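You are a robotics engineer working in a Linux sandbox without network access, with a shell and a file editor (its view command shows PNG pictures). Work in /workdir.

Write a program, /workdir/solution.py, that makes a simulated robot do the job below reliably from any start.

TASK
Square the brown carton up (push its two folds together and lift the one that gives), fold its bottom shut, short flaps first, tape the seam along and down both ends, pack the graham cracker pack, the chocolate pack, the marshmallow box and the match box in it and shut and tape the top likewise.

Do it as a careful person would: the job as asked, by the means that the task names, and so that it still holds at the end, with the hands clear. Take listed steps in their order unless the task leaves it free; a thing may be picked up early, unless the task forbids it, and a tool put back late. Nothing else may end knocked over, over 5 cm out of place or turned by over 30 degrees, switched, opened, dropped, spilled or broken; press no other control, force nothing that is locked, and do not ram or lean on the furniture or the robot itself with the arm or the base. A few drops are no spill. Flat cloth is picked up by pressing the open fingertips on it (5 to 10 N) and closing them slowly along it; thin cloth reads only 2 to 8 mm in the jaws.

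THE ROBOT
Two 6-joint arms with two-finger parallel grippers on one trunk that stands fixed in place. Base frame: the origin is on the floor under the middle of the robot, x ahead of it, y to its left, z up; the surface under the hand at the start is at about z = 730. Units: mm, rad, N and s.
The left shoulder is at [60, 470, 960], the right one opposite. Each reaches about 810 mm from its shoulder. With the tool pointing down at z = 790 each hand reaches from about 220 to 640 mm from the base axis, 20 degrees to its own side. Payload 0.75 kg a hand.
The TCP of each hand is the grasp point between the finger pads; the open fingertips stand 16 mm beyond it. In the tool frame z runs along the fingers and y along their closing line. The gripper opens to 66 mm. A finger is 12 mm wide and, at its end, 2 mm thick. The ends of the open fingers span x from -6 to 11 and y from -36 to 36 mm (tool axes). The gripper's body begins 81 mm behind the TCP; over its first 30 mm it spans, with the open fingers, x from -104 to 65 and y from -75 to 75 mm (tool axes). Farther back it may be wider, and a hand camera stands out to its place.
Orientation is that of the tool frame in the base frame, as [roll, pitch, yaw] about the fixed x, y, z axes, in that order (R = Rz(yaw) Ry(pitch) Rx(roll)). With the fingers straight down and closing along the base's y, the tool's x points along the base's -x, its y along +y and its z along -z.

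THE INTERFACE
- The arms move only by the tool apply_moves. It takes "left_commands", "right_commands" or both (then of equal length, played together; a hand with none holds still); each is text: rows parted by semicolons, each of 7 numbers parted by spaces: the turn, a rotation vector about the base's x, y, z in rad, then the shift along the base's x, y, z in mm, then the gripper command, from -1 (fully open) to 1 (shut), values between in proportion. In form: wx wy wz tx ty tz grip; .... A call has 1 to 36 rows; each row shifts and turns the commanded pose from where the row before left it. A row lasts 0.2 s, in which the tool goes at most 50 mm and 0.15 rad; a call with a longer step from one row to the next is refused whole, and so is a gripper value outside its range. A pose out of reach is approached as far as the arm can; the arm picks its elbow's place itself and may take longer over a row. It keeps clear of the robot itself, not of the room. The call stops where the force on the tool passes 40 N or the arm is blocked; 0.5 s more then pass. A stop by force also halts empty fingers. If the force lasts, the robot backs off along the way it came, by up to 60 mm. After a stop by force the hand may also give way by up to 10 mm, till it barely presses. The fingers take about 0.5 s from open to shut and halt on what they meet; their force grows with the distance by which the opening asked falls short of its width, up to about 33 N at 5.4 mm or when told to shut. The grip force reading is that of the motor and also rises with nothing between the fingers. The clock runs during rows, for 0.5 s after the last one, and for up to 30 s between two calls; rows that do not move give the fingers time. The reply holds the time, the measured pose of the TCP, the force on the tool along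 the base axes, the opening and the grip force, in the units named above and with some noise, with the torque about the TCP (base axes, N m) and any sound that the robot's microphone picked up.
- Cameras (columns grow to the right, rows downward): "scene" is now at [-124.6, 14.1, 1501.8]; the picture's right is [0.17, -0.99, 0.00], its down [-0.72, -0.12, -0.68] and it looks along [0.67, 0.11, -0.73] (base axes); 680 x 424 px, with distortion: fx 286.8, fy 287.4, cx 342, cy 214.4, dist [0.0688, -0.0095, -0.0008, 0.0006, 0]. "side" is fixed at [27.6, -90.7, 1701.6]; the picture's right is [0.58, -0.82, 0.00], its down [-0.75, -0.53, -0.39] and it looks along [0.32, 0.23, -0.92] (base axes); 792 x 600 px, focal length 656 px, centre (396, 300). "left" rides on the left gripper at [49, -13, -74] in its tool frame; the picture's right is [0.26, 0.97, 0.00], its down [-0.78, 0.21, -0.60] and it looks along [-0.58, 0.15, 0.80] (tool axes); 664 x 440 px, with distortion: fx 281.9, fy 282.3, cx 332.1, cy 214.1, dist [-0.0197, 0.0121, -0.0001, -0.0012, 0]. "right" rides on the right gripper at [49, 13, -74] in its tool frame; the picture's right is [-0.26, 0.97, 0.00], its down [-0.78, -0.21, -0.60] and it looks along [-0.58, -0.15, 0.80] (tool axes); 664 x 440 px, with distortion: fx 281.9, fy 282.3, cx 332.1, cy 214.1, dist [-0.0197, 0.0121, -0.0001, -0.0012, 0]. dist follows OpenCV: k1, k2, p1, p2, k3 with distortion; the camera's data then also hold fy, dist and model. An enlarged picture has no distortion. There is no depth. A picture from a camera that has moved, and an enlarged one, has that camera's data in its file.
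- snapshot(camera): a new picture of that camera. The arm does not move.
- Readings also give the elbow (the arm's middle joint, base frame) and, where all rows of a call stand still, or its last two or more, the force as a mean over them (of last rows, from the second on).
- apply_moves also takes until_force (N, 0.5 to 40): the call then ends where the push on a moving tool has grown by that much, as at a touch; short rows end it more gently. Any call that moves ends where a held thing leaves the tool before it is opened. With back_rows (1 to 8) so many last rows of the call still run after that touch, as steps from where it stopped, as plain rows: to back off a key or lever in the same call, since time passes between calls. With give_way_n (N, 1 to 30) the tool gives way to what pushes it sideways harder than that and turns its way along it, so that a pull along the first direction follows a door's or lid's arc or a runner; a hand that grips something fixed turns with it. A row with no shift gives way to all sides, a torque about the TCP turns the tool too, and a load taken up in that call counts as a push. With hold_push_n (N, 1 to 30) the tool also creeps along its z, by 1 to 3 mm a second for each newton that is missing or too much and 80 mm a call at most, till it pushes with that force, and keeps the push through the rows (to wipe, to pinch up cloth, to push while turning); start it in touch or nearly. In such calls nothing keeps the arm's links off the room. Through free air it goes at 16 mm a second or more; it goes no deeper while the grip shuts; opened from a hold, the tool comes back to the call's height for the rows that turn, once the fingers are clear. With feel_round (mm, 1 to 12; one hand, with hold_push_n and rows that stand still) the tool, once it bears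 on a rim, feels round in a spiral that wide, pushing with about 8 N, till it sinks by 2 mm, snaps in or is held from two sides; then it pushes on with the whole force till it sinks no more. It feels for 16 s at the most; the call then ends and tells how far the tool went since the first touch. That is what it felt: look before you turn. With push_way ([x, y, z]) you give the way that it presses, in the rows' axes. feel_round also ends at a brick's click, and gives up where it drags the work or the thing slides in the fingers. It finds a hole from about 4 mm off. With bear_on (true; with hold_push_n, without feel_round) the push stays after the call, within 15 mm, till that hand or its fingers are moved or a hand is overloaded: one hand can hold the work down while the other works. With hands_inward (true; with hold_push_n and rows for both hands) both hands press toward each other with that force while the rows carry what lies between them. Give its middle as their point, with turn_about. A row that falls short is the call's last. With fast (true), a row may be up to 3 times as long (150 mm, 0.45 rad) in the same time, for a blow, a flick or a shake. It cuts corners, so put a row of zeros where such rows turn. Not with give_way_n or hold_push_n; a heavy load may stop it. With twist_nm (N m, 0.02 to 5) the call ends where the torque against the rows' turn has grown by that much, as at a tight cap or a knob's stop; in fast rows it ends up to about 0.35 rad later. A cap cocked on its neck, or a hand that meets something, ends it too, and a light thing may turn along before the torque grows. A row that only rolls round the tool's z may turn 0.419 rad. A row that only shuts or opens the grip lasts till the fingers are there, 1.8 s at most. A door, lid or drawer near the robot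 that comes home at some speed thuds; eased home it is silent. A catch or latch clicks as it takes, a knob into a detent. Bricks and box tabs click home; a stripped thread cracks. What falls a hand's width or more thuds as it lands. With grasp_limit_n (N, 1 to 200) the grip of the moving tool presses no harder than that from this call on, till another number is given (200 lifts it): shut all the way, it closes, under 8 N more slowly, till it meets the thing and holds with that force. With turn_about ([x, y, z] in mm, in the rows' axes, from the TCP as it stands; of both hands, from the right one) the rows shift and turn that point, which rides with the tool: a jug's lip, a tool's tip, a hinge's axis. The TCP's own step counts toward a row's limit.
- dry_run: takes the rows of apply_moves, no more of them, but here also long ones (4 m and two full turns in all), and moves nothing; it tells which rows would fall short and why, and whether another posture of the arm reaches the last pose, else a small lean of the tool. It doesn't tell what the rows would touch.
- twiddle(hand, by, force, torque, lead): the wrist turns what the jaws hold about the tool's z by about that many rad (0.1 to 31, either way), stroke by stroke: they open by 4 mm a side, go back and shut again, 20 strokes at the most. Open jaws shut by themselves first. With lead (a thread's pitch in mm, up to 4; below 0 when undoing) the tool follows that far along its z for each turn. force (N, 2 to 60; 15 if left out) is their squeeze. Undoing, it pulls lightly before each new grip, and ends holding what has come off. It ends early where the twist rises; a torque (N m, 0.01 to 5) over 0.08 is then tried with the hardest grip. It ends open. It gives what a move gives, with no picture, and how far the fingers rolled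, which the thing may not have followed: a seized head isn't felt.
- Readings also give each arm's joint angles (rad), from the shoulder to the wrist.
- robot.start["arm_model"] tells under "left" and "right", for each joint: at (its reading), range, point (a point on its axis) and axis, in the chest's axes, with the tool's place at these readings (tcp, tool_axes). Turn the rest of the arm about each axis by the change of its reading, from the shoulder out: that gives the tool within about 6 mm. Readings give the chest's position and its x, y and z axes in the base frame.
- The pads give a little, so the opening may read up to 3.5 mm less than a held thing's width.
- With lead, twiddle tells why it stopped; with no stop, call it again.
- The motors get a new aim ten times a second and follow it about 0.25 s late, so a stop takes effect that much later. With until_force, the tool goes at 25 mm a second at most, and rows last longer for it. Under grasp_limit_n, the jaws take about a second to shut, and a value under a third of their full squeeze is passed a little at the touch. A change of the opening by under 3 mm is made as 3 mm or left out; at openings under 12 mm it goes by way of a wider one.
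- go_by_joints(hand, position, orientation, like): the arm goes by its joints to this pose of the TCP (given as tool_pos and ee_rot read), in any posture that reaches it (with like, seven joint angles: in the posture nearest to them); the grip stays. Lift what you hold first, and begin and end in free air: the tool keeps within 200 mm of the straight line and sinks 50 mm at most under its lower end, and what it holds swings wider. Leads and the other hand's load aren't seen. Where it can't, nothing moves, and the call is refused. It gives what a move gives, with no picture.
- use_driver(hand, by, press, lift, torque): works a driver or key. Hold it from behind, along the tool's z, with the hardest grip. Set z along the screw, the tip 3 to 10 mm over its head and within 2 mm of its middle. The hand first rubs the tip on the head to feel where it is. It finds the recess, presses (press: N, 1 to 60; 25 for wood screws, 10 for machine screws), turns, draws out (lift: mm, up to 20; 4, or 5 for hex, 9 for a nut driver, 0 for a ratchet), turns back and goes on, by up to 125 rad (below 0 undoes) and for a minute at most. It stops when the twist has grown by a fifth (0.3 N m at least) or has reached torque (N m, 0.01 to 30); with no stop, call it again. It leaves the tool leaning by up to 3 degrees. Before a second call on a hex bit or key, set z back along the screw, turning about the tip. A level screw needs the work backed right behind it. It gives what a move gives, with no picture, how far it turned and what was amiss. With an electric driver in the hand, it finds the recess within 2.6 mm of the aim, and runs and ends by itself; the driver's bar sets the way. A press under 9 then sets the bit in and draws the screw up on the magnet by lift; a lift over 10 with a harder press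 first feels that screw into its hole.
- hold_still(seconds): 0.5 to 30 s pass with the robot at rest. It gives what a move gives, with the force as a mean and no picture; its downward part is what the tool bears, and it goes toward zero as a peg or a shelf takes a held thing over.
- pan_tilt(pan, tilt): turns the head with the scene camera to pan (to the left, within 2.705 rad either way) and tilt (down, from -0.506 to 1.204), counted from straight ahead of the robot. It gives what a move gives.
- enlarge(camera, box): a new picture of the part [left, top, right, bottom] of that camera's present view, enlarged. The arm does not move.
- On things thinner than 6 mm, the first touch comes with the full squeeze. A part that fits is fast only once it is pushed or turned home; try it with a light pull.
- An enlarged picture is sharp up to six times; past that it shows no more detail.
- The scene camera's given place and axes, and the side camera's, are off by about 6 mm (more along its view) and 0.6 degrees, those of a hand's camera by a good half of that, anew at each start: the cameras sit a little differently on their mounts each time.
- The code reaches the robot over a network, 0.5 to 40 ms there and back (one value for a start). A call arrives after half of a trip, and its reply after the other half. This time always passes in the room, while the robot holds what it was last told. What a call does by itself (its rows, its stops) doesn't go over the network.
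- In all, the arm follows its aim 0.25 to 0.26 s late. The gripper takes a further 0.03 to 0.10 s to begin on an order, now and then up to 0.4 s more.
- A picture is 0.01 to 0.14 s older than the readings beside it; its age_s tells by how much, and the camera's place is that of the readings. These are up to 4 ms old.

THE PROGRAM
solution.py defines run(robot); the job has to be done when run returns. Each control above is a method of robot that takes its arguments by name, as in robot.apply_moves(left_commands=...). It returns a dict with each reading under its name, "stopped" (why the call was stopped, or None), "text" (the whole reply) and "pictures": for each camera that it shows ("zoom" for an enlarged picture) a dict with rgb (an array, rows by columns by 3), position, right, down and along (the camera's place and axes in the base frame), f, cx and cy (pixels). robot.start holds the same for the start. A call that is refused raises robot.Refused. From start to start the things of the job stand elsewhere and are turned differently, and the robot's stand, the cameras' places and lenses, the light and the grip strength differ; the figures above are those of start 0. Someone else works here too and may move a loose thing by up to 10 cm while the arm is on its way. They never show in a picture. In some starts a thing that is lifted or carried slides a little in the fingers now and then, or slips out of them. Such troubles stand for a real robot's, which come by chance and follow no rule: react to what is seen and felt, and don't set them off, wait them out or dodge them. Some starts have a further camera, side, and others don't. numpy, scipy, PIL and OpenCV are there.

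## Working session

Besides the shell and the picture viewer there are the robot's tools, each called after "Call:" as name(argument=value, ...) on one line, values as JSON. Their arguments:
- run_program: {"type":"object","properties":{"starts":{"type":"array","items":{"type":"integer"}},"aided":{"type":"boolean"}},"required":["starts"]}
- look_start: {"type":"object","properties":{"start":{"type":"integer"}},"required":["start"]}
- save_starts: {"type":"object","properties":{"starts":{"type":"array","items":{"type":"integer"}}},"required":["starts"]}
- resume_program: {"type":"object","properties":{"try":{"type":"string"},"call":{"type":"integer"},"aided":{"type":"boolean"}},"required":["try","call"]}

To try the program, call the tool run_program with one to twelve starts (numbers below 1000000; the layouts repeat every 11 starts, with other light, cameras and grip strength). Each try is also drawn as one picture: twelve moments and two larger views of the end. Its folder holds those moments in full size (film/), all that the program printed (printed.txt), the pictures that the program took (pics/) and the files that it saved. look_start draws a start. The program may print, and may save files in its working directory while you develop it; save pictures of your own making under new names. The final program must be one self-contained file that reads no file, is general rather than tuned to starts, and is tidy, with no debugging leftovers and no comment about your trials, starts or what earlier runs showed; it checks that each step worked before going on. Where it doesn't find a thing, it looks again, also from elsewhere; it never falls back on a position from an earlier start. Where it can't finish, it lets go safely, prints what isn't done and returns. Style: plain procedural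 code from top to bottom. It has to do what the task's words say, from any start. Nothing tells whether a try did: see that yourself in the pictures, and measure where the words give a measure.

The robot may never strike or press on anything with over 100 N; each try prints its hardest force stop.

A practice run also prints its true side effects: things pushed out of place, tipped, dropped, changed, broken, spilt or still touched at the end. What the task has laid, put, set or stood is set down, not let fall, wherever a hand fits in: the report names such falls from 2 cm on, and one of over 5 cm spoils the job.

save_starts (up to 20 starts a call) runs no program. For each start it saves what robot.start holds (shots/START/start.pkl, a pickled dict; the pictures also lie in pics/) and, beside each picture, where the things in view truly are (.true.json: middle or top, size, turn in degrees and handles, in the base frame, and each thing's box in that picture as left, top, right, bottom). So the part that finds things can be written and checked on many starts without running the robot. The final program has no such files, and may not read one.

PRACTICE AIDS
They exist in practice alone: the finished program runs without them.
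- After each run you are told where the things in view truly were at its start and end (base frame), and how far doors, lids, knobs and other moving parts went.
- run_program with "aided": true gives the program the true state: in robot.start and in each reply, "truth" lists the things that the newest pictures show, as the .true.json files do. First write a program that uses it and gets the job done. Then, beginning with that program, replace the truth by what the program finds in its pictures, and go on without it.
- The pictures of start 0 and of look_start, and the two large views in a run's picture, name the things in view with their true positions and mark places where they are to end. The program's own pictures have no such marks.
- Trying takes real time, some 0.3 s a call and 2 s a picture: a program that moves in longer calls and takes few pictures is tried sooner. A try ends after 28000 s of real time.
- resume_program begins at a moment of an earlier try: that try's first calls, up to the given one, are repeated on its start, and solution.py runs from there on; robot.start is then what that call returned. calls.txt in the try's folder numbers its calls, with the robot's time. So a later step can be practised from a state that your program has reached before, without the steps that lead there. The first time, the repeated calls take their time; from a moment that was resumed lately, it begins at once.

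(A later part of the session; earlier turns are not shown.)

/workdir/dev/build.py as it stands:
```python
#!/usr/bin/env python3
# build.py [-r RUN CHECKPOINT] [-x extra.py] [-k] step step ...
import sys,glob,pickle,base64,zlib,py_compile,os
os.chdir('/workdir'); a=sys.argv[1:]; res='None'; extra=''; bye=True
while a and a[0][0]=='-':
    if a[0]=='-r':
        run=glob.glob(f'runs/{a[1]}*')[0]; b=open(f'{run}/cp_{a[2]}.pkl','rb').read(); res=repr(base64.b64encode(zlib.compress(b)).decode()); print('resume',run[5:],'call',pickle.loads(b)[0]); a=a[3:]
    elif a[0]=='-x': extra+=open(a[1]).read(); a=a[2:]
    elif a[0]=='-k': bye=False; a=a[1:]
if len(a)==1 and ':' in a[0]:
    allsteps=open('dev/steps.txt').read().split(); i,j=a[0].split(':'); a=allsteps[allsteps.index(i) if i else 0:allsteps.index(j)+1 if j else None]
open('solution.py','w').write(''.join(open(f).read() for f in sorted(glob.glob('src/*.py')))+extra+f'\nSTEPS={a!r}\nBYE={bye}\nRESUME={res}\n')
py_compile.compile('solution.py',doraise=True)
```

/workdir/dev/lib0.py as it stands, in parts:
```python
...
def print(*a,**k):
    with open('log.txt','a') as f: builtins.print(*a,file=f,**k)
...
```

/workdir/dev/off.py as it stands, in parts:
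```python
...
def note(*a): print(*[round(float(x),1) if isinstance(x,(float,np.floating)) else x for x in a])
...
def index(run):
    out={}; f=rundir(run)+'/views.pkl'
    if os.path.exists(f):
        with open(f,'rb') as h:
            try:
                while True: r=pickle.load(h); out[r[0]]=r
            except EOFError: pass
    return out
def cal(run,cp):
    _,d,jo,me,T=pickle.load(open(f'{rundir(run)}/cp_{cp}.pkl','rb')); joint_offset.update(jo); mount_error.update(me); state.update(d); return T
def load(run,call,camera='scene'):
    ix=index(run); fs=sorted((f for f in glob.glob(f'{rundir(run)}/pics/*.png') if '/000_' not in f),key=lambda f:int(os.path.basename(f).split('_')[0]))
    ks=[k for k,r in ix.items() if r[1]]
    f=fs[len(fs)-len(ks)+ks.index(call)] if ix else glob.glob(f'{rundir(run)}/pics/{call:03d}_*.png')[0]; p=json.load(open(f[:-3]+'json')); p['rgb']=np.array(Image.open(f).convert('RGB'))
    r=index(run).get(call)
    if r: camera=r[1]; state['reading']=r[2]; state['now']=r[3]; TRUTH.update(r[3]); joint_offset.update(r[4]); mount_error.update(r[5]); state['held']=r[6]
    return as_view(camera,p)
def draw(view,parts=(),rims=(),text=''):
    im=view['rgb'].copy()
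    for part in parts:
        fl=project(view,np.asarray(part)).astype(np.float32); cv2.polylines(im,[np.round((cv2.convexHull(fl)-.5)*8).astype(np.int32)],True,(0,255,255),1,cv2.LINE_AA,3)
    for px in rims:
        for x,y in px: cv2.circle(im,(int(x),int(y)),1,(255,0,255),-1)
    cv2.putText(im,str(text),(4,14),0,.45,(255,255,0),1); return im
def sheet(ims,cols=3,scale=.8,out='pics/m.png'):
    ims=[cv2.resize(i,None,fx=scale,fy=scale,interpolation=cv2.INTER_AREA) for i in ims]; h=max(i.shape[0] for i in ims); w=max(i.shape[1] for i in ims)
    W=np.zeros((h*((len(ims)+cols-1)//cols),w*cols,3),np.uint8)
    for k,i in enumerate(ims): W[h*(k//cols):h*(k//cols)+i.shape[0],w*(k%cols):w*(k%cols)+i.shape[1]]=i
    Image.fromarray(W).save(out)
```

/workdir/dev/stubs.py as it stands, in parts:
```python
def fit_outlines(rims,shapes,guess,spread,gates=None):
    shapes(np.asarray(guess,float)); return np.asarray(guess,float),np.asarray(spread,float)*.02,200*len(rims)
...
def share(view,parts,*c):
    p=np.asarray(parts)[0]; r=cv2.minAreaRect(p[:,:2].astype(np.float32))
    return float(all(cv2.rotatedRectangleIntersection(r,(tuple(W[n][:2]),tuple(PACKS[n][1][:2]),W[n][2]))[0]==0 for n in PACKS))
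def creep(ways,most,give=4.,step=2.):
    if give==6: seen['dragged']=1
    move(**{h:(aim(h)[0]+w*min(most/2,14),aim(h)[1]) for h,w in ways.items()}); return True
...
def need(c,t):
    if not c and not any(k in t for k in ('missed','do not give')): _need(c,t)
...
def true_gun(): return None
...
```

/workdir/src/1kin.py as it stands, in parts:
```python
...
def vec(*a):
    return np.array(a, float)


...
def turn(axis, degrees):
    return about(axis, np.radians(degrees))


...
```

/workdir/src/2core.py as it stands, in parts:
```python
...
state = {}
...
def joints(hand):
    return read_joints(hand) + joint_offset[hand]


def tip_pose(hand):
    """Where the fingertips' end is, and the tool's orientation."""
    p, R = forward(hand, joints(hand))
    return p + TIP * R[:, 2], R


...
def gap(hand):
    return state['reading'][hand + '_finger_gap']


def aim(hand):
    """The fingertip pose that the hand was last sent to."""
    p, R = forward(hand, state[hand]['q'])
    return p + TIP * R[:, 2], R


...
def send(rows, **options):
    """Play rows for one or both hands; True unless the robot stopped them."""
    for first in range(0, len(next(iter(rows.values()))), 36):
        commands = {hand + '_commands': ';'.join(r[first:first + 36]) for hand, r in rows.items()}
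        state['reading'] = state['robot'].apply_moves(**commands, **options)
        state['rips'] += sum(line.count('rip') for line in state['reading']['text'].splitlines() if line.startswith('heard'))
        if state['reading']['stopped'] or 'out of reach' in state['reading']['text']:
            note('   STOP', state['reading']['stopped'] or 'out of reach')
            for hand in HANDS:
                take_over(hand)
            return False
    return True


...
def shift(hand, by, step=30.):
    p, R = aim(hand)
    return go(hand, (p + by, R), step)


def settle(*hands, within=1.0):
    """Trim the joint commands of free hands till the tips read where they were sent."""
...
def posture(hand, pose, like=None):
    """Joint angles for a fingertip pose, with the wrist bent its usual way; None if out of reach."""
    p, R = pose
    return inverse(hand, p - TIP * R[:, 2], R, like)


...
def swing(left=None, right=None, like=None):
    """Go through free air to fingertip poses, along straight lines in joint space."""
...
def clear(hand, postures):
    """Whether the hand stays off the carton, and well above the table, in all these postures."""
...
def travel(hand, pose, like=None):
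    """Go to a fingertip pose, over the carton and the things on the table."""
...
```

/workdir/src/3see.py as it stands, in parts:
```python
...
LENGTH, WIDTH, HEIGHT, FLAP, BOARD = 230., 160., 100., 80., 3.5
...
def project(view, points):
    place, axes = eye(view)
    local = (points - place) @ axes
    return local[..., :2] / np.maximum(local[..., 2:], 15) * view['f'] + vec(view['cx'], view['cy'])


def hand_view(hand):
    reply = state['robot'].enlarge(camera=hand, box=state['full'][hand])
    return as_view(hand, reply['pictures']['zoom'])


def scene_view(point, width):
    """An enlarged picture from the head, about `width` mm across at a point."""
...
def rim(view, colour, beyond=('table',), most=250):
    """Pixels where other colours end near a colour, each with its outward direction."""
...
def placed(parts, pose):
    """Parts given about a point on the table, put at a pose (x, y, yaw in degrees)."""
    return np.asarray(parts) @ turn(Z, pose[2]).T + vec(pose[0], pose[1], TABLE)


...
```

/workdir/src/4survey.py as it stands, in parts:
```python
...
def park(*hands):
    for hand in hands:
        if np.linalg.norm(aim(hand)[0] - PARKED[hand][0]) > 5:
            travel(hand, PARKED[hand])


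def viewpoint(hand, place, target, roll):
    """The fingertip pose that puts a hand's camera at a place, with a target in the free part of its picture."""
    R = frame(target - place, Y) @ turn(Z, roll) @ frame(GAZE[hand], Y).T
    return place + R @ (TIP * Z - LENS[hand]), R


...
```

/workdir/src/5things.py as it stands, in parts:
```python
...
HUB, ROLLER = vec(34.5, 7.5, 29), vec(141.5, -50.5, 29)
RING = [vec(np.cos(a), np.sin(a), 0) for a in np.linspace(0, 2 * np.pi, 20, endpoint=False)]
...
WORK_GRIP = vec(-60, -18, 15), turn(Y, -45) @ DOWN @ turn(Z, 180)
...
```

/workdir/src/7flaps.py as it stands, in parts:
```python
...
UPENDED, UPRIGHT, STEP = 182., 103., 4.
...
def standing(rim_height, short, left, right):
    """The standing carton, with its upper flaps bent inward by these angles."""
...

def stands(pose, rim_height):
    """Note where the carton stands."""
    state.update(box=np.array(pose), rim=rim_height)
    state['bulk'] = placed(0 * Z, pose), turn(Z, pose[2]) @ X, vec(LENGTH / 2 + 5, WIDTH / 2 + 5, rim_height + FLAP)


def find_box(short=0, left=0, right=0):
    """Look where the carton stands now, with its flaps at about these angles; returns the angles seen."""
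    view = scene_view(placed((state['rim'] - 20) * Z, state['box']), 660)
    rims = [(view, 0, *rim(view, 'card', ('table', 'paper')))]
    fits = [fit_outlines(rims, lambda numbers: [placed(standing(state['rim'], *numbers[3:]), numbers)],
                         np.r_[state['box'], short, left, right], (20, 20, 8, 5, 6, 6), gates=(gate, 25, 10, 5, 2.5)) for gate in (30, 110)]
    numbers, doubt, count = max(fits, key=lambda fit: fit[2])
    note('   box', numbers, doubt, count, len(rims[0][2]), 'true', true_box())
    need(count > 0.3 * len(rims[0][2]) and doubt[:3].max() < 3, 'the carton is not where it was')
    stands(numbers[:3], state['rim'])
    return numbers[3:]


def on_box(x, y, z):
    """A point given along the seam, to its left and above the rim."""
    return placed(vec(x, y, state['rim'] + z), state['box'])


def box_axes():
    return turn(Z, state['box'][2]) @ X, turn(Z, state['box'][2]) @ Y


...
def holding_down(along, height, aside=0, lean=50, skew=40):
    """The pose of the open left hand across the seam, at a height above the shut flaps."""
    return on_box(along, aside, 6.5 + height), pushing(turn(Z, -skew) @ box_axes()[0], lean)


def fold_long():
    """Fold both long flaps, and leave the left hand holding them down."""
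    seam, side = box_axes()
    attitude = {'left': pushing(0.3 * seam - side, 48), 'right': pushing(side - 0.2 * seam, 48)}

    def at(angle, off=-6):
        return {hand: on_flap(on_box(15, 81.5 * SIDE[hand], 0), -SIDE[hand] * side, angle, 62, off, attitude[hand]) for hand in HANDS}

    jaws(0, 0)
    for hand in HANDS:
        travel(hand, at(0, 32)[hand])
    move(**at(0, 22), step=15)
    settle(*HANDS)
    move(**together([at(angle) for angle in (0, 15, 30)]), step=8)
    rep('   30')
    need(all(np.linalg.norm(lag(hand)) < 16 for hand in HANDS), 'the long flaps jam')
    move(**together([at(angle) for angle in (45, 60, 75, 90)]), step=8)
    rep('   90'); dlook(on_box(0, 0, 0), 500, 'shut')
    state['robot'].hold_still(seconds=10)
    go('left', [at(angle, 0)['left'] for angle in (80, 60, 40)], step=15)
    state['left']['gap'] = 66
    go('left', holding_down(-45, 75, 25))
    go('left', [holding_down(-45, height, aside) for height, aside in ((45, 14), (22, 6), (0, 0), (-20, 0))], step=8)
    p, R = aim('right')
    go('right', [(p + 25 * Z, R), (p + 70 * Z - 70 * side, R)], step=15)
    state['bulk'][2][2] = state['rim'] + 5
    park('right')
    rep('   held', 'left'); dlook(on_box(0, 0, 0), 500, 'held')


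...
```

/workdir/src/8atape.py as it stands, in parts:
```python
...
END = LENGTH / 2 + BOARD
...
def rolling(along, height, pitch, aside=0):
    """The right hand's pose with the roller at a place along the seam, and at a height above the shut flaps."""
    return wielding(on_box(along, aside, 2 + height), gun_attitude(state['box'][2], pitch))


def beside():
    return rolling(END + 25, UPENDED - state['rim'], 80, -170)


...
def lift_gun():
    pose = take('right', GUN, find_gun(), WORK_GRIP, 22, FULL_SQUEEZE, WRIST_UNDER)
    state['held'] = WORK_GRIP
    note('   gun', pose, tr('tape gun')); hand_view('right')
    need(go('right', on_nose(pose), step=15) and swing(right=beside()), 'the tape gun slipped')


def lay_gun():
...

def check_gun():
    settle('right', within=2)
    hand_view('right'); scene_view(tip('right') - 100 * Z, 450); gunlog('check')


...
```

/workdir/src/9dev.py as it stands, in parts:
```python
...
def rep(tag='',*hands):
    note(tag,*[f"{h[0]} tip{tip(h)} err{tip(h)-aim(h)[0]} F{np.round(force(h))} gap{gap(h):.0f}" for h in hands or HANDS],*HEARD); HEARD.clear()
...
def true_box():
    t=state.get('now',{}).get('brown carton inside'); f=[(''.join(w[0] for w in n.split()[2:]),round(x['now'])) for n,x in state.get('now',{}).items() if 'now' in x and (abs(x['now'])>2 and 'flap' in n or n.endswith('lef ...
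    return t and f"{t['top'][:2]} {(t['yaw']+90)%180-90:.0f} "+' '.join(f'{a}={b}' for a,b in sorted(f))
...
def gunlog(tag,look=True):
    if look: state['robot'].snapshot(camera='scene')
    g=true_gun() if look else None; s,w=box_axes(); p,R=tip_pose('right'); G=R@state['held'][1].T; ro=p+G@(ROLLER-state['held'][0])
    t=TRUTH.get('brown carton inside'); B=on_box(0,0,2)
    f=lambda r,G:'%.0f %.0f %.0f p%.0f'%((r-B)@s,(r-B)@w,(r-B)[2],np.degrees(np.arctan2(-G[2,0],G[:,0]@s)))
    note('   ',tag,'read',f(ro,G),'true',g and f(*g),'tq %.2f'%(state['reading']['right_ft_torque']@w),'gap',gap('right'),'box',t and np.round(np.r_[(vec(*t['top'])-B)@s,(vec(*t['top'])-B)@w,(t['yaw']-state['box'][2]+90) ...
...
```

View /workdir/pics/m.png

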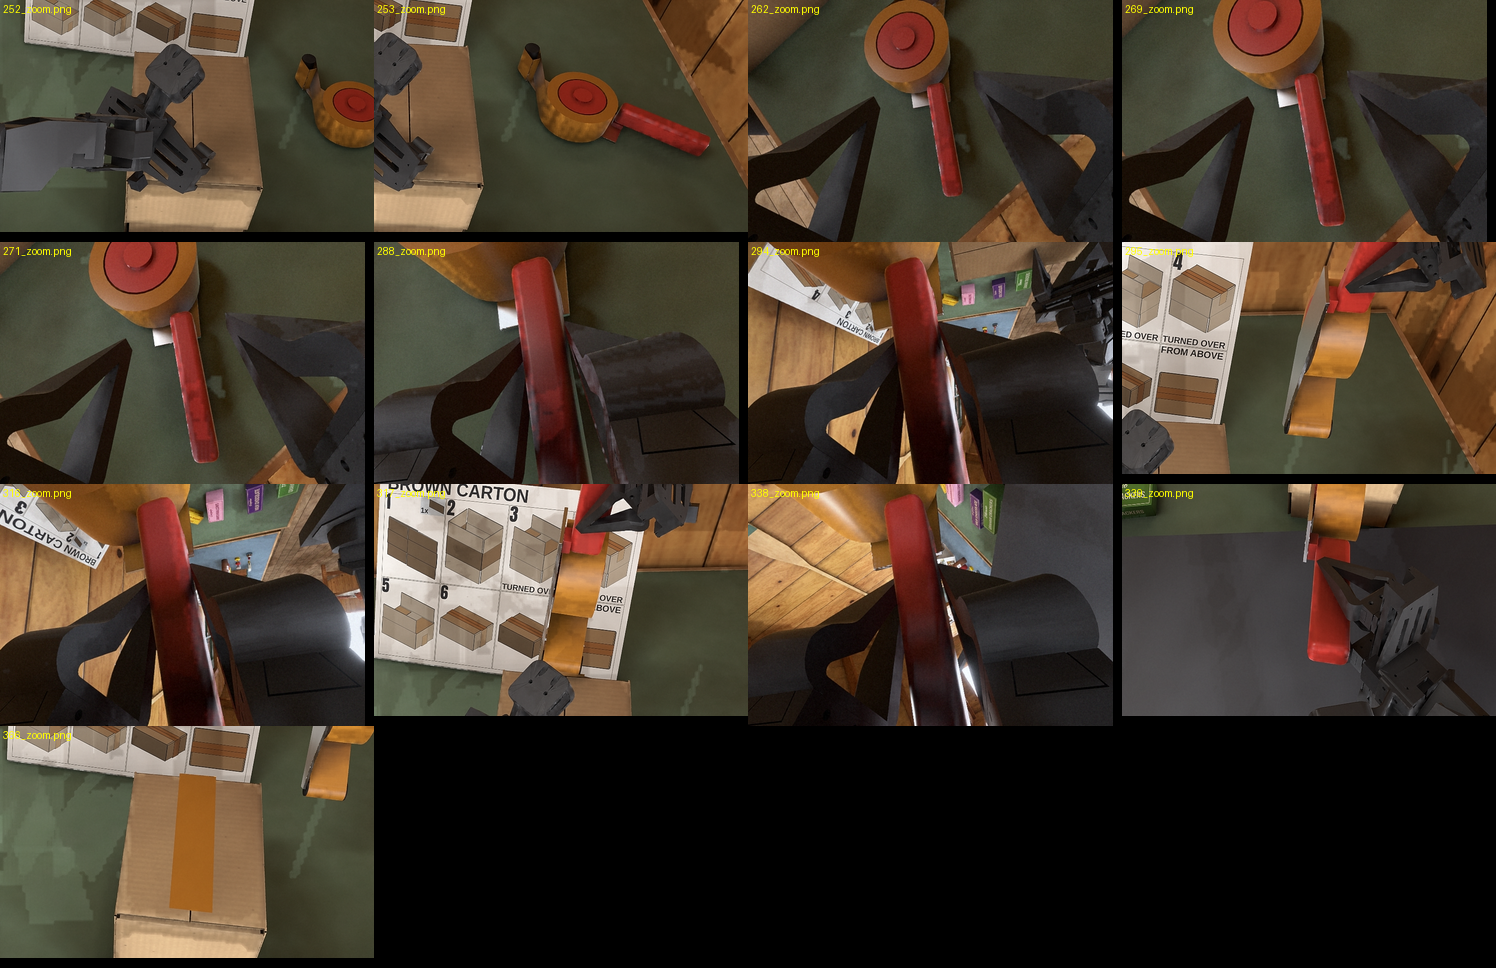

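```bash
cd /workdir; cat > /tmp/t1.py <<'E'
exec(open('/workdir/dev/off.py').read())
cal('085_start8','fold_flaps'); ix=index('086'); calls=[k for k,r in ix.items() if r[1]]; print([(k,ix[k][1]) for k in calls])
E
python3 -W ignore /tmp/t1.py; ls runs/086_start8/pics | grep png | tr '\n' ' '
```

```text
[(214, 'scene'), (222, 'right'), (229, 'right'), (231, 'right'), (247, 'right'), (253, 'right'), (254, 'scene'), (255, 'scene'), (260, 'scene'), (262, 'scene'), (264, 'scene'), (267, 'scene'), (270, 'scene'), (275, 'right'), (276, 'scene'), (277, 'scene'), (279, 'scene'), (282, 'scene'), (286, 'scene'), (293, 'scene'), (297, 'right'), (298, 'scene'), (299, 'scene'), (304, 'scene'), (306, 'scene'), (308, 'scene'), (310, 'scene'), (312, 'scene'), (315, 'scene'), (318, 'scene'), (324, 'scene'), (325, 'scene')]
252_zoom.png 253_zoom.png 262_zoom.png 269_zoom.png 271_zoom.png 288_zoom.png 294_zoom.png 295_zoom.png 296_scene.png 301_scene.png 303_scene.png 305_scene.png 308_scene.png 311_scene.png 316_zoom.png 317_zoom.png 318_scene.png 320_scene.png 323_scene.png 327_scene.png 334_scene.png 338_zoom.png 339_zoom.png 340_scene.png 345_scene.png 347_scene.png 349_scene.png 351_scene.png 353_scene.png 356_scene.png 359_scene.png 365_scene.png 366_zoom.png 
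```

```bash
cd /workdir; cat > /tmp/t1.py <<'E'
exec(open('/workdir/dev/off.py').read())
cal('085_start8','fold_flaps'); ims=[]
NOSE=[[HUB+54.5*r+z*Z for r in RING for z in (-24,24)],[centre+radius*r+z*Z for r in RING[::2] for z in (-24,24) for centre,radius in ((ROLLER,12),(HUB+vec(45,-20,0),12))]]
def slipped(n):
    place,R=WORK_GRIP
    return place+vec(n[0],0,n[1]), turn(Y,n[2])@turn(Z,n[3])@R
def in_hand(parts,grip):
    p,R=tip_pose('right'); return (np.asarray(parts)-grip[0])@(R@grip[1].T).T+p
for call in (254,276,298):
    v=load('086',call); state['held']=WORK_GRIP
    rims=[(v,0,*rim(v,'roll',('table','paper','card')))]
    n,doubt,count=fit_outlines(rims,lambda n:[in_hand(NOSE,slipped(n))],np.zeros(4),(5,3,4,1.5))
    note(call,n,doubt,count,len(rims[0][2])); gunlog('before',False); g=true_gun(); 
    s,w=box_axes(); B=on_box(0,0,2); note('true',(g[0]-B)@s,(g[0]-B)@w,(g[0]-B)[2])
    state['held']=slipped(n); gunlog('after',False)
    ims.append(draw(v,in_hand(NOSE,slipped(n)),[rims[0][2]],call))
v=load('086',325); ims.append(v['rgb'])
for y in (0,45):
    P=np.array([on_box(x,y-3,2) for x in range(-110,120,30)]+[on_box(-END,y-8,-z) for z in (10,30,50)]); px=project(v,P).astype(int); print((v['hsv'][px[:,1],px[:,0]]*[1,100,100]).T.round())
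sheet(ims,2,1)
E
python3 -W ignore /tmp/t1.py
```

```text
254 [-2.2 -0.2  0.9  0.7] [2.  2.9 1.  0.6] 19 218
    before read 141 -170 -1 p80 true None tq 0.19 gap 21.8 box [ 7. -1.  6.]
true 138.7 -172.0 0.5
    after read 139 -174 -3 p81 true None tq 0.19 gap 21.8 box [ 7. -1.  6.]
276 [ 8.8 -2.2 -2.4 -3.2] [3.8 1.  0.4 0.9] 63 192
    before read 109 -1 20 p80 true None tq 0.26 gap 21.8 box [-1. -5.  3.]
true 112.4 11.7 21.0
    after read 118 5 29 p77 true None tq 0.26 gap 21.8 box [-1. -5.  3.]
298 [-0.2 -0.2 -0.2  0. ] [4.9 2.  2.  1.5] 32 156
    before read -146 0 -1 p22 true None tq 0.37 gap 21.8 box [-1. -5.  3.]
true -144.7 8.4 -2.6
    after read -146 1 -2 p22 true None tq 0.37 gap 21.8 box [-1. -5.  3.]
[[33. 32. 32. 32. 32. 32. 32. 31. 33. 35. 35.]
 [34. 78. 78. 79. 78. 78. 79. 78. 28. 27. 27.]
 [64. 60. 60. 59. 59. 59. 57. 56. 71. 82. 84.]]
[[32. 31. 32. 31. 31. 32. 31. 30. 35. 34. 35.]
 [36. 39. 39. 39. 40. 40. 40. 41. 30. 30. 28.]
 [64. 60. 60. 59. 58. 56. 57. 54. 67. 73. 82.]]
```

View /workdir/pics/m.png

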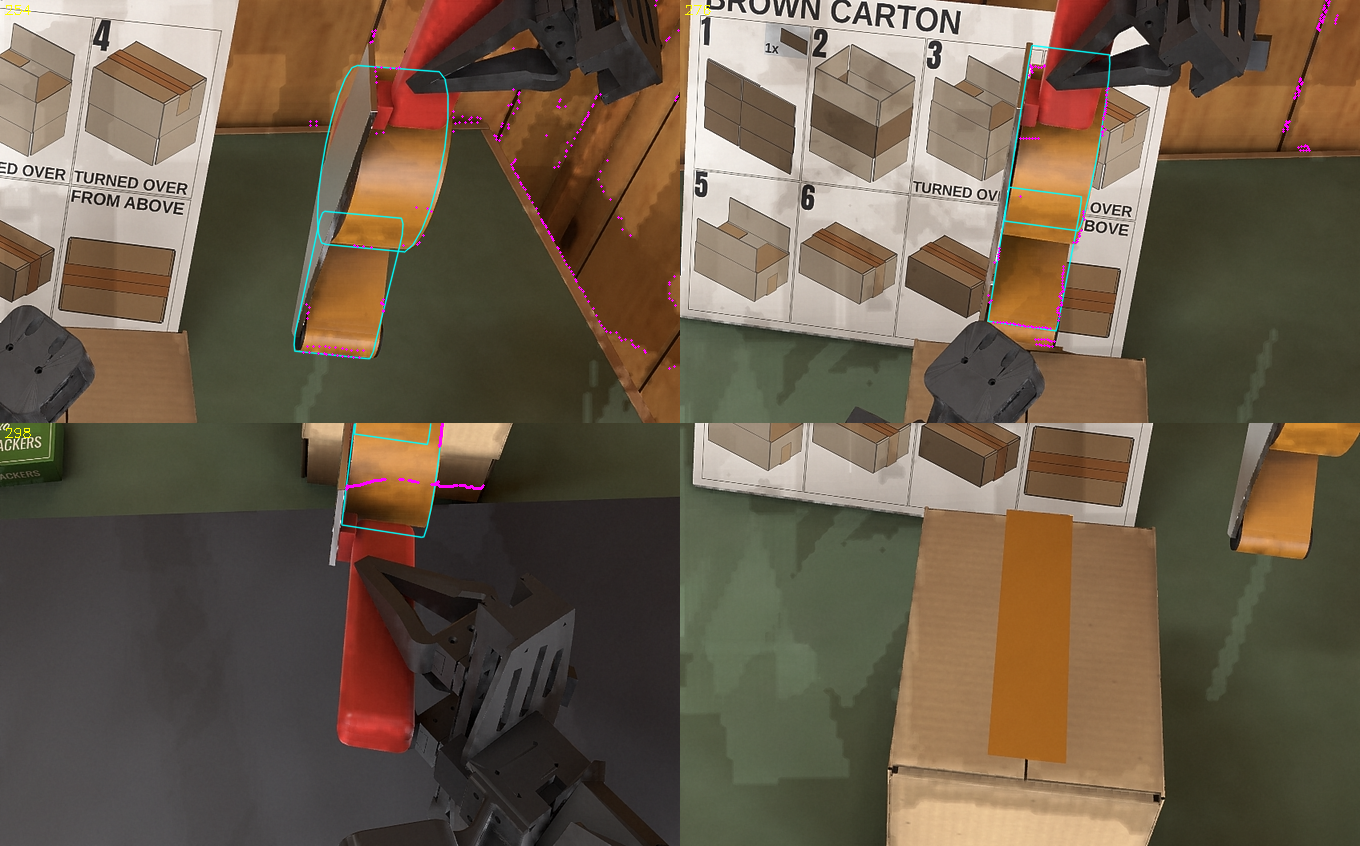

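```bash
cd /workdir; python3 - <<'E'
s=open('src/8atape.py').read()
a=s.index("def check_gun():"); 
s=s[:a]+'''def amber(view, points):
    """How strongly a picture shows the tape's colour at points."""
    pixels = np.clip(project(view, points), 0, np.array(view['rgb'].shape[1::-1]) - 1).astype(int)
    hue, saturation, _ = np.moveaxis(view['hsv'][pixels[..., 1], pixels[..., 0]], -1, 0)
    return saturation * ((hue > 15) & (hue < 45))


def sight_gun():
    """Hold the gun over the far end, and see how far it has swung in the fingers and where the carton stands."""
    go('right', rolling(END + 5, 40, 80), step=12)
    settle('right', within=2)
    p, R = tip_pose('right')
    view = scene_view(p - 110 * Z, 400)
    band = np.array([[[x, -40, z] for x in range(30, 130, 5)] for z in (-3, 0, 9, 13, 45, 49, 58, 61)], float)

    def match(grip):
        rows = amber(view, p + (band - grip[0]) @ grip[1] @ R.T).mean(axis=1)
        return rows[2:6].mean() - rows[[0, 1, 6, 7]].mean()

    grips = [(WORK_GRIP[0], turn(Y, swung) @ WORK_GRIP[1]) for swung in np.arange(-12, 12.1, 0.25)]
    scores = np.convolve([match(grip) for grip in grips], np.ones(7) / 7, 'same')
    note('   swung', np.argmax(scores) / 4 - 12, 'score', round(100 * scores.max()))
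    need(scores.max() > 0.15 and gap('right') > 15, 'the tape gun is not in the hand as it should be')
    state['held'] = grips[np.argmax(scores)]
    find_box(90, 90, 90)
    gunlog('sighted')


def hold_box(along):
    """Press the carton down with the left hand, behind or before its middle."""
    lean, skew = (50, 40) if along < 0 else (55, 80)
    travel('left', holding_down(along, 70, 0, lean, skew))
    go('left', holding_down(along, 5, 0, lean, skew))
    go('left', holding_down(along, -22, 0, lean, skew), step=6)
    rep('   holding', 'left')


def release_box():
    shift('left', 70 * Z)
    park('left')


def press_roller(poses, twist):
    """Go through poses till the tape is heard to take or the gun bears a twist; returns the number of the last one."""
    def torque():
        return np.array(state['reading']['right_ft_torque']) @ box_axes()[1]

    free, rips = torque(), state['rips']
    for k, pose in enumerate(poses):
        need(go('right', pose, step=4), 'the tape gun ran into something')
        gunlog('press', False)
        if state['rips'] > rips or abs(torque() - free) > twist:
            break
    return k


def tape_far_end(more):
    go('right', [rolling(END + 24, 25, 85), rolling(END + 22, -52, 85)], step=8)
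    settle('right', within=2)
    gunlog('free')
    depth = 4 * press_roller([rolling(END - 4 * k, -52, 85) for k in range(11)], 0.8) + 4 + more
    go('right', [rolling(END - depth, height, 85) for height in (-52, -4)], step=4)
    gunlog('up')
    go('right', [rolling(END + 20, -8, 85), rolling(END + 20, 25, 85)], step=8)


def tape_top(more):
    def at(along, height):
        return rolling(along, height, 72.5 + along / 15)

    go('right', at(END - 22, 26), step=8)
    settle('right', within=1.5)
    need(creep({'right': -Z}, 36, give=6, step=3), 'the roller does not find the carton')
    height = 26 + (aim('right')[0] - at(END - 22, 26)[0])[2] - 3 - more
    gunlog('down %.0f' % height)
    go('right', at(END - 13, height), step=4)
    gunlog('back')
    go('right', at(END - 75, height), step=4)
    gunlog('top')
    release_box()
    find_box(90, 90, 90)
    go('right', at(-END - 3, height + 2), step=4)
    gunlog('top')
    go('right', at(-END - 3, 25), step=8)


def tape_near_end(more):
    pitch = 22 if state['rim'] == UPENDED else 26

    def at(depth, height):
        return rolling(-END - 12 + depth, height + 0.9 * depth, pitch)

    go('right', [rolling(-END - 30, 25, 45), rolling(-END - 30, 0, pitch)], step=8)
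    hold_box(30)
    go('right', at(0, -10)[0] - 10 * box_axes()[0] and at(0, -10), step=4) if False else go('right', rolling(-END - 22, -10, pitch), step=4)
    settle('right', within=2)
    gunlog('free')
    depth = 3 * press_roller([at(3 * k, -10) for k in range(10)], 0.7) + 3 + more
    go('right', at(depth, -10), step=4)
    gunlog('pressed')
    go('right', at(depth, -50), step=4)
    gunlog('down')
    go('right', [rolling(-END - 30, -45, pitch + 3), rolling(-END - 30, 0, 35)], step=6)
    go('right', [rolling(-END - 30, 60, 45), rolling(-END - 30, 60, 60, -120)], step=12)


def bare(view, places):
    """Whether there is a stretch without tape among places on the seam, given along it and above the shut flaps."""
    rows = amber(view, np.array([[on_box(along, aside, 2 + height) for aside in (-48, -40, -10, -5, 5, 10, 40, 48)] for along, height in places]))
    contrast = np.median(rows[:, 2:6], axis=1) - np.median(rows[:, [0, 1, 6, 7]], axis=1)
    note('   tape', np.round(100 * contrast).astype(int))
    return bool(np.any(np.convolve(contrast < 0.12, np.ones(3), 'valid') == 3))


def untaped():
    """Which of the far end, the top and the near end still lack tape."""
    find_box(90, 90, 90)
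    view = scene_view(on_box(-20, 0, 0), 450)
    top = bare(view, [(along, 0) for along in np.arange(-END + 5, END - 4, 4)])
    near = bare(view, [(-END, -depth) for depth in range(6, 48, 4)])
    target = on_box(END, 0, -30)
    poses = [viewpoint('right', on_box(END + 100, aside, 110), target, roll) for aside in (-80, -110, -140) for roll in range(0, 360, 30)]
    travel('right', next(pose for pose in poses if posture('right', pose) is not None and clear('right', [posture('right', pose)])))
    far = bare(hand_view('right'), [(END, -depth) for depth in range(6, 48, 4)])
    park('right')
    return far, top, near


def tape_seam():
    lift_gun()
    sight_gun()
    tape_far_end(0)
    sight_gun()
    tape_top(0)
    tape_near_end(0)
    release_box()
    lay_gun()
    note('   untaped', untaped())
'''
s=s.replace("    go('right', at(0, -10)[0] - 10 * box_axes()[0] and at(0, -10), step=4) if False else go('right', rolling(-END - 22, -10, pitch), step=4)\n","    go('right', rolling(-END - 22, -10, pitch), step=4)\n")
s=s.replace("; hand_view('right')\n","\n")
s=s.replace("""swing(right=beside()), 'the tape gun slipped')
""","""swing(right=beside()), 'the tape gun slipped')
    go('right', rolling(END + 15, max(40, UPENDED - state['rim']), 80, -80), step=20)
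""")
open('src/8atape.py','w').write(s)
E
cat > /tmp/t1.py <<'E'
exec(open('/workdir/dev/off.py').read())
cal('085_start8','fold_flaps'); ims=[]
go=settle=lambda *a,**k:True
gl=gunlog; gunlog=lambda t,l=True: gl(t,False)
fb=find_box; find_box=lambda *a:0
for call in (254,276):
    v=load('086',call); state['held']=WORK_GRIP; scene_view=lambda *a:v
    sight_gun(); g=true_gun(); s,w=box_axes(); B=on_box(0,0,2); note('true',(g[0]-B)@s,(g[0]-B)@w,(g[0]-B)[2])
for run,call in (('085',213),('086',214),('086',325)):
    v=load(run,call); fb(90,90,90); ims.append(draw(v,placed(standing(state['rim'],90,90,90),state['box']),[rim(v,'card',('table','paper'))[0]]))
bare(v, [(along, 0) for along in np.arange(-END + 5, END - 4, 4)]); bare(v, [(-END, -depth) for depth in range(6, 48, 4)])
sheet(ims,3,.75)
E
python3 -W ignore /tmp/t1.py
```

```text
   swung 1.5 score 55
    sighted read 141 -176 -1 p80 true None tq 0.19 gap 21.8 box [ 7. -1.  6.]
true 138.7 -172.0 0.5
   swung -1.5 score 53
    sighted read 109 4 20 p80 true None tq 0.26 gap 21.8 box [-1. -5.  3.]
true 112.4 11.7 21.0
   box [ 360.5 -126.9   -6.    90.    89.7   90.2] [1.8 0.5 0.4 5.  2.8 2.2] 75 227 true [364.0, -123.0] -6 bbf=90 btf=2 fbf=90 lbf=90 lw=90 rbf=90 rw=90
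   box [ 359.3 -126.6   -5.8   90.    90.    89.3] [2.1 0.5 0.4 5.  6.  2.3] 60 223 true [364.0, -123.0] -6 bbf=90 btf=2 fbf=90 lbf=90 lw=90 rbf=90 rw=90Traceback (most recent call last):
  File "/tmp/t1.py", line 10, in <module>
    v=load(run,call); fb(90,90,90); ims.append(draw(v,placed(standing(state['rim'],90,90,90),state['box']),[rim(v,'card',('table','paper'))[0]]))
                      ~~^^^^^^^^^^
  File "<string>", line 970, in find_box
  File "<string>", line 317, in need
Trouble: the carton is not where it was
```

View /workdir/pics/m.png

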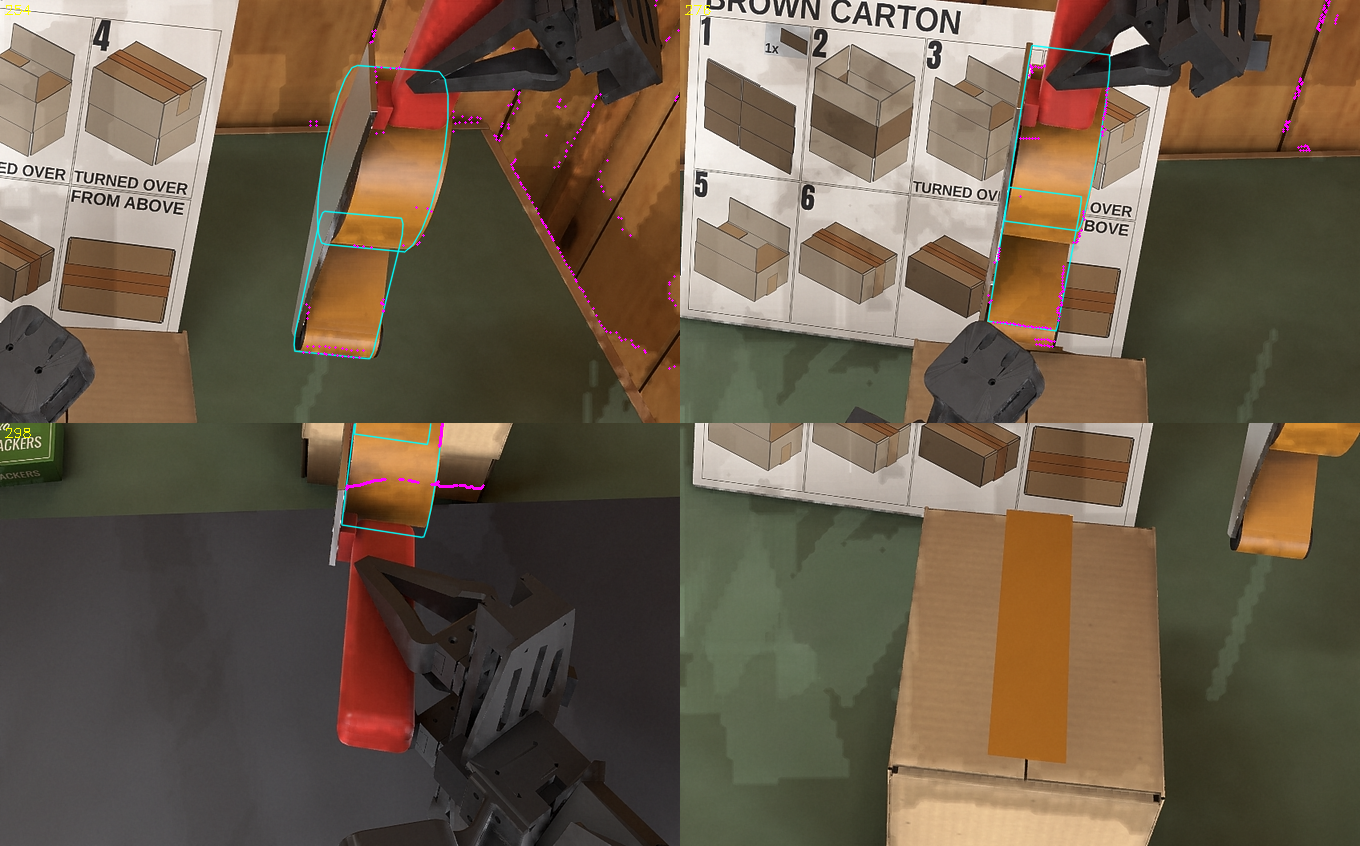

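```bash
cd /workdir; python3 - <<'E'
s=open('src/7flaps.py').read()
s=s.replace("""    rims = [(view, 0, *rim(view, 'card', ('table', 'paper')))]
    fits = [fit_outlines(rims, lambda numbers: [placed(standing""","""    rims = [(view, 0, *rim(view, 'card', ('table', 'paper'), most=500))]
    fits = [fit_outlines(rims, lambda numbers: [placed(standing""")
s=s.replace("""    note('   box', numbers, doubt, count, len(rims[0][2]), 'true', true_box())
    need(count > 0.3 * len(rims[0][2]) and doubt[:3].max() < 3, 'the carton is not where it was')
    stands(numbers[:3], state['rim'])
""","""    empty = share(view, placed(standing(state['rim'], *numbers[3:]), numbers), 'table')
    note('   box', numbers, doubt, count, len(rims[0][2]), round(100 * empty), 'true', true_box())
    need(count > 60 and empty < 0.1 and doubt[:3].max() < 3, 'the carton is not where it was')
    stands(numbers[:3], state['rim'], FLAP * (min(left, right) < 80))
""")
s=s.replace("def stands(pose, rim_height):","def stands(pose, rim_height, flaps=FLAP):").replace("WIDTH / 2 + 5, rim_height + FLAP)","WIDTH / 2 + 5, rim_height + flaps + 5)")
s=s.replace("    state['bulk'][2][2] = state['rim'] + 5\n","    stands(state['box'], state['rim'], 0)\n")
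open('src/7flaps.py','w').write(s)
E
python3 -W ignore /tmp/t1.py
```

```text
   swung 1.5 score 55
    sighted read 141 -176 -1 p80 true None tq 0.19 gap 21.8 box [ 7. -1.  6.]
true 138.7 -172.0 0.5
   swung -1.5 score 53
    sighted read 109 4 20 p80 true None tq 0.26 gap 21.8 box [-1. -5.  3.]
true 112.4 11.7 21.0
   box [ 360.6 -127.    -5.9   90.    89.6   90.2] [1.6 0.4 0.3 5.  3.1 1.8] 127 397 0 true [364.0, -123.0] -6 bbf=90 btf=2 fbf=90 lbf=90 lw=90 rbf=90 rw=90
   box [ 362.1 -126.9   -5.9   89.7   90.    93.3] [1.1 0.3 0.3 5.  6.  4.1] 105 390 1 true [364.0, -123.0] -6 bbf=90 btf=2 fbf=90 lbf=90 lw=90 rbf=90 rw=90
   box [ 353.4 -123.9   -9.6   90.    90.5   91. ] [1.1 0.3 0.2 5.  2.1 2.1] 172 491 0 true [356.0, -122.0] -9 bbf=90 fbf=90 lbf=90 lw=90 rbf=90 rw=90
   tape [-1  1  1 -1 21 39 39 39 39 39 39 39 39 38 39 38 39 38 39 38 39 38 38 38 38 38 38 38 38 38 39 38 38 38 38 38 38 38 38 37 37 38 38 37 37 38 38 38 38 37 37 36 37 36 36 37 41]
   tape [ 0 -1  0  1  0  0  0  0 -1 -1 -1]
```

View /workdir/pics/m.png

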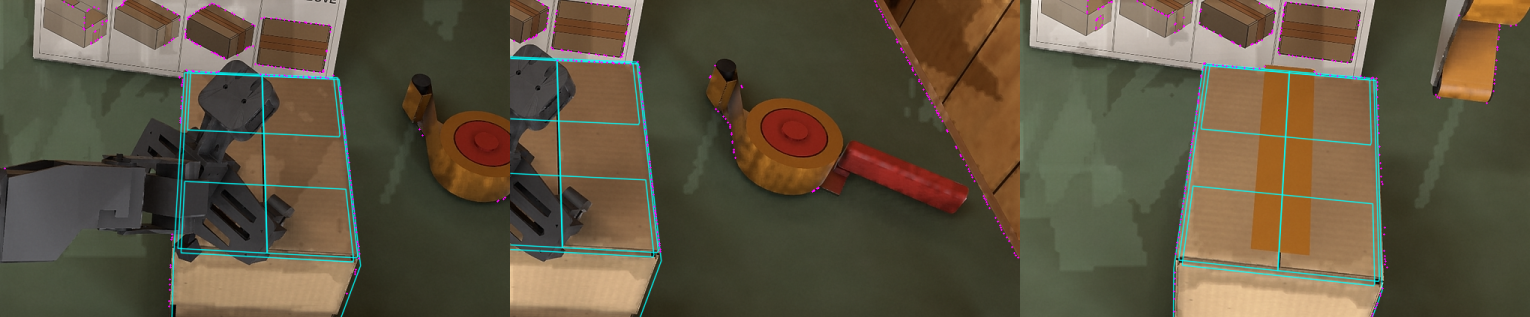

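```bash
cd /workdir; tail -14 runs/086_start8/calls.txt | cut -c1-260; python3 - <<'E'
s=open('src/2core.py').read()
s=s.replace("""state['reading']['stopped'] or 'out of reach')""","""state['reading']['stopped'] or [l[:200] for l in state['reading']['text'].splitlines() if 'out of reach' in l], [np.round(joints(h), 2).tolist() for h in rows])""")
open('src/2core.py','w').write(s)
E
cat >> dev/stubs.py <<'E'
def amber(view,points):
    o=np.zeros(np.asarray(points).shape[:-1])
    if o.shape[0]==8 and o.shape[1]>8: o[2:6]=1
    else: o[:,2:6]=1
    return o
def sight_gun():
    go('right', rolling(END + 5, 40, 80), step=12)
_share=share
def share(view,parts,*c): return 0. if len(parts)==5 else _share(view,parts,*c)
E
python3 dev/build.py -r 085_start8 fold_flaps tape_seam; python3 -W ignore dev/mock.py 8
```

```text
322 549.6 s apply_moves
323 552.7 s apply_moves
324 552.8 s snapshot
325 552.8 s enlarge
326 553.6 s apply_moves
327 559.1 s apply_moves
328 566.9 s apply_moves
329 573.0 s apply_moves
330 574.1 s apply_moves
331 575.9 s apply_moves
332 579.6 s apply_moves
333 580.4 s go_by_joints
334 581.9 s go_by_joints
335 584.7 s pan_tilt
resume 085_start8 call 213
8 ok 69 moves 171.3 s
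   tight: untaped/r r595 j0.12 d212;
```

Call:
resume_program(try="085_start8", call=213, aided=true)

```text
start 8: the program ran to its end; ended at 601 s after 115 calls; force stops 0; side effects: none; picture: runs/087_start8/film.png
truly, at the start (base frame, mm): brown carton middle [370.0, 19.0, 732.0], turned -68.0 degrees; graham cracker pack middle [284.0, 259.0, 750.0], turned -86.0 degrees; brown carton inside top [329.0, 2.0, 813.0], turned -68.0 degrees; chocolate pack middle [372.0, 323.0, 743.0], turned -87.0 degrees; marshmallow box middle [504.0, 303.0, 751.0], turned -97.0 degrees; match box middle [601.0, 321.0, 743.0], turned -47.0 degrees; brown carton left bottom flap middle [276.0, 18.0, 738.0], turned to 0.0 degrees (shut 90.0, open 0.0); brown carton front bottom flap middle [286.0, -16.0, 732.0], turned to 0.0 degrees (shut 90.0, open 0.0); brown carton left top flap middle [438.0, 85.0, 738.0], turned to 0.0 degrees (shut 90.0, open 0.0); brown carton left wall middle [357.0, 51.0, 738.0], turned to 2.0 degrees (shut 90.0, open 0.0); brown carton back bottom flap middle [347.0, -164.0, 741.0], turned to 0.0 degrees (shut 90.0, open 0.0); brown carton back wall middle [431.0, -129.0, 741.0], turned to 178.0 degrees (shut 90.0, open 0.0); brown carton front top flap middle [455.0, 54.0, 732.0], turned to 0.0 degrees (shut 90.0, open 0.0); brown carton back top flap middle [516.0, -94.0, 741.0], turned to 0.0 degrees (shut 90.0, open 0.0)
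truly, at the end (base frame, mm): brown carton middle [372.0, -40.0, 861.0], turned 174.0 degrees; graham cracker pack middle [284.0, 259.0, 750.0], turned -86.0 degrees; brown carton inside top [364.0, -121.0, 906.0], turned 174.0 degrees; chocolate pack middle [372.0, 323.0, 743.0], turned -87.0 degrees; marshmallow box middle [504.0, 303.0, 751.0], turned -97.0 degrees; match box middle [601.0, 321.0, 743.0], turned -47.0 degrees; brown carton back wall middle [355.0, -203.0, 861.0], turned to 90.0 degrees (shut 90.0, open 0.0); red tape gun middle [477.0, -455.0, 759.0], turned 56.0 degrees; brown carton back bottom flap middle [360.0, -163.0, 912.0], turned to 90.3 degrees (shut 90.0, open 0.0); brown carton right bottom flap middle [288.0, -114.0, 908.0], turned to 90.0 degrees (shut 90.0, open 0.0); brown carton back top flap middle [355.0, -202.0, 770.0], turned to 1.4 degrees (shut 90.0, open 0.0)
truly, parts that move: brown carton left bottom flap turns from 90 (shut) to 0 (open) degrees: 0 at the start, 0 to 90 on the way, 90 at the end; brown carton front bottom flap turns from 90 (shut) to 0 (open) degrees: 0 at the start, 0 to 90.3 on the way, 90.3 at the end; brown carton left top flap turns from 90 (shut) to 0 (open) degrees: 0 at the start, 0 to 0 on the way, 0 at the end; brown carton left wall turns from 90 (shut) to 0 (open) degrees: 2 at the start, 2 to 90 on the way, 90 at the end; brown carton back bottom flap turns from 90 (shut) to 0 (open) degrees: 0 at the start, 0 to 90.3 on the way, 90.3 at the end; brown carton back wall turns from 90 (shut) to 0 (open) degrees: 178 at the start, 90 to 178 on the way, 90 at the end; brown carton front top flap turns from 90 (shut) to 0 (open) degrees: 0 at the start, -0.8 to 0 on the way, -0 at the end;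 brown carton back top flap turns from 90 (shut) to 0 (open) degrees: 0 at the start, 0 to 2.2 on the way, 1.4 at the end
```

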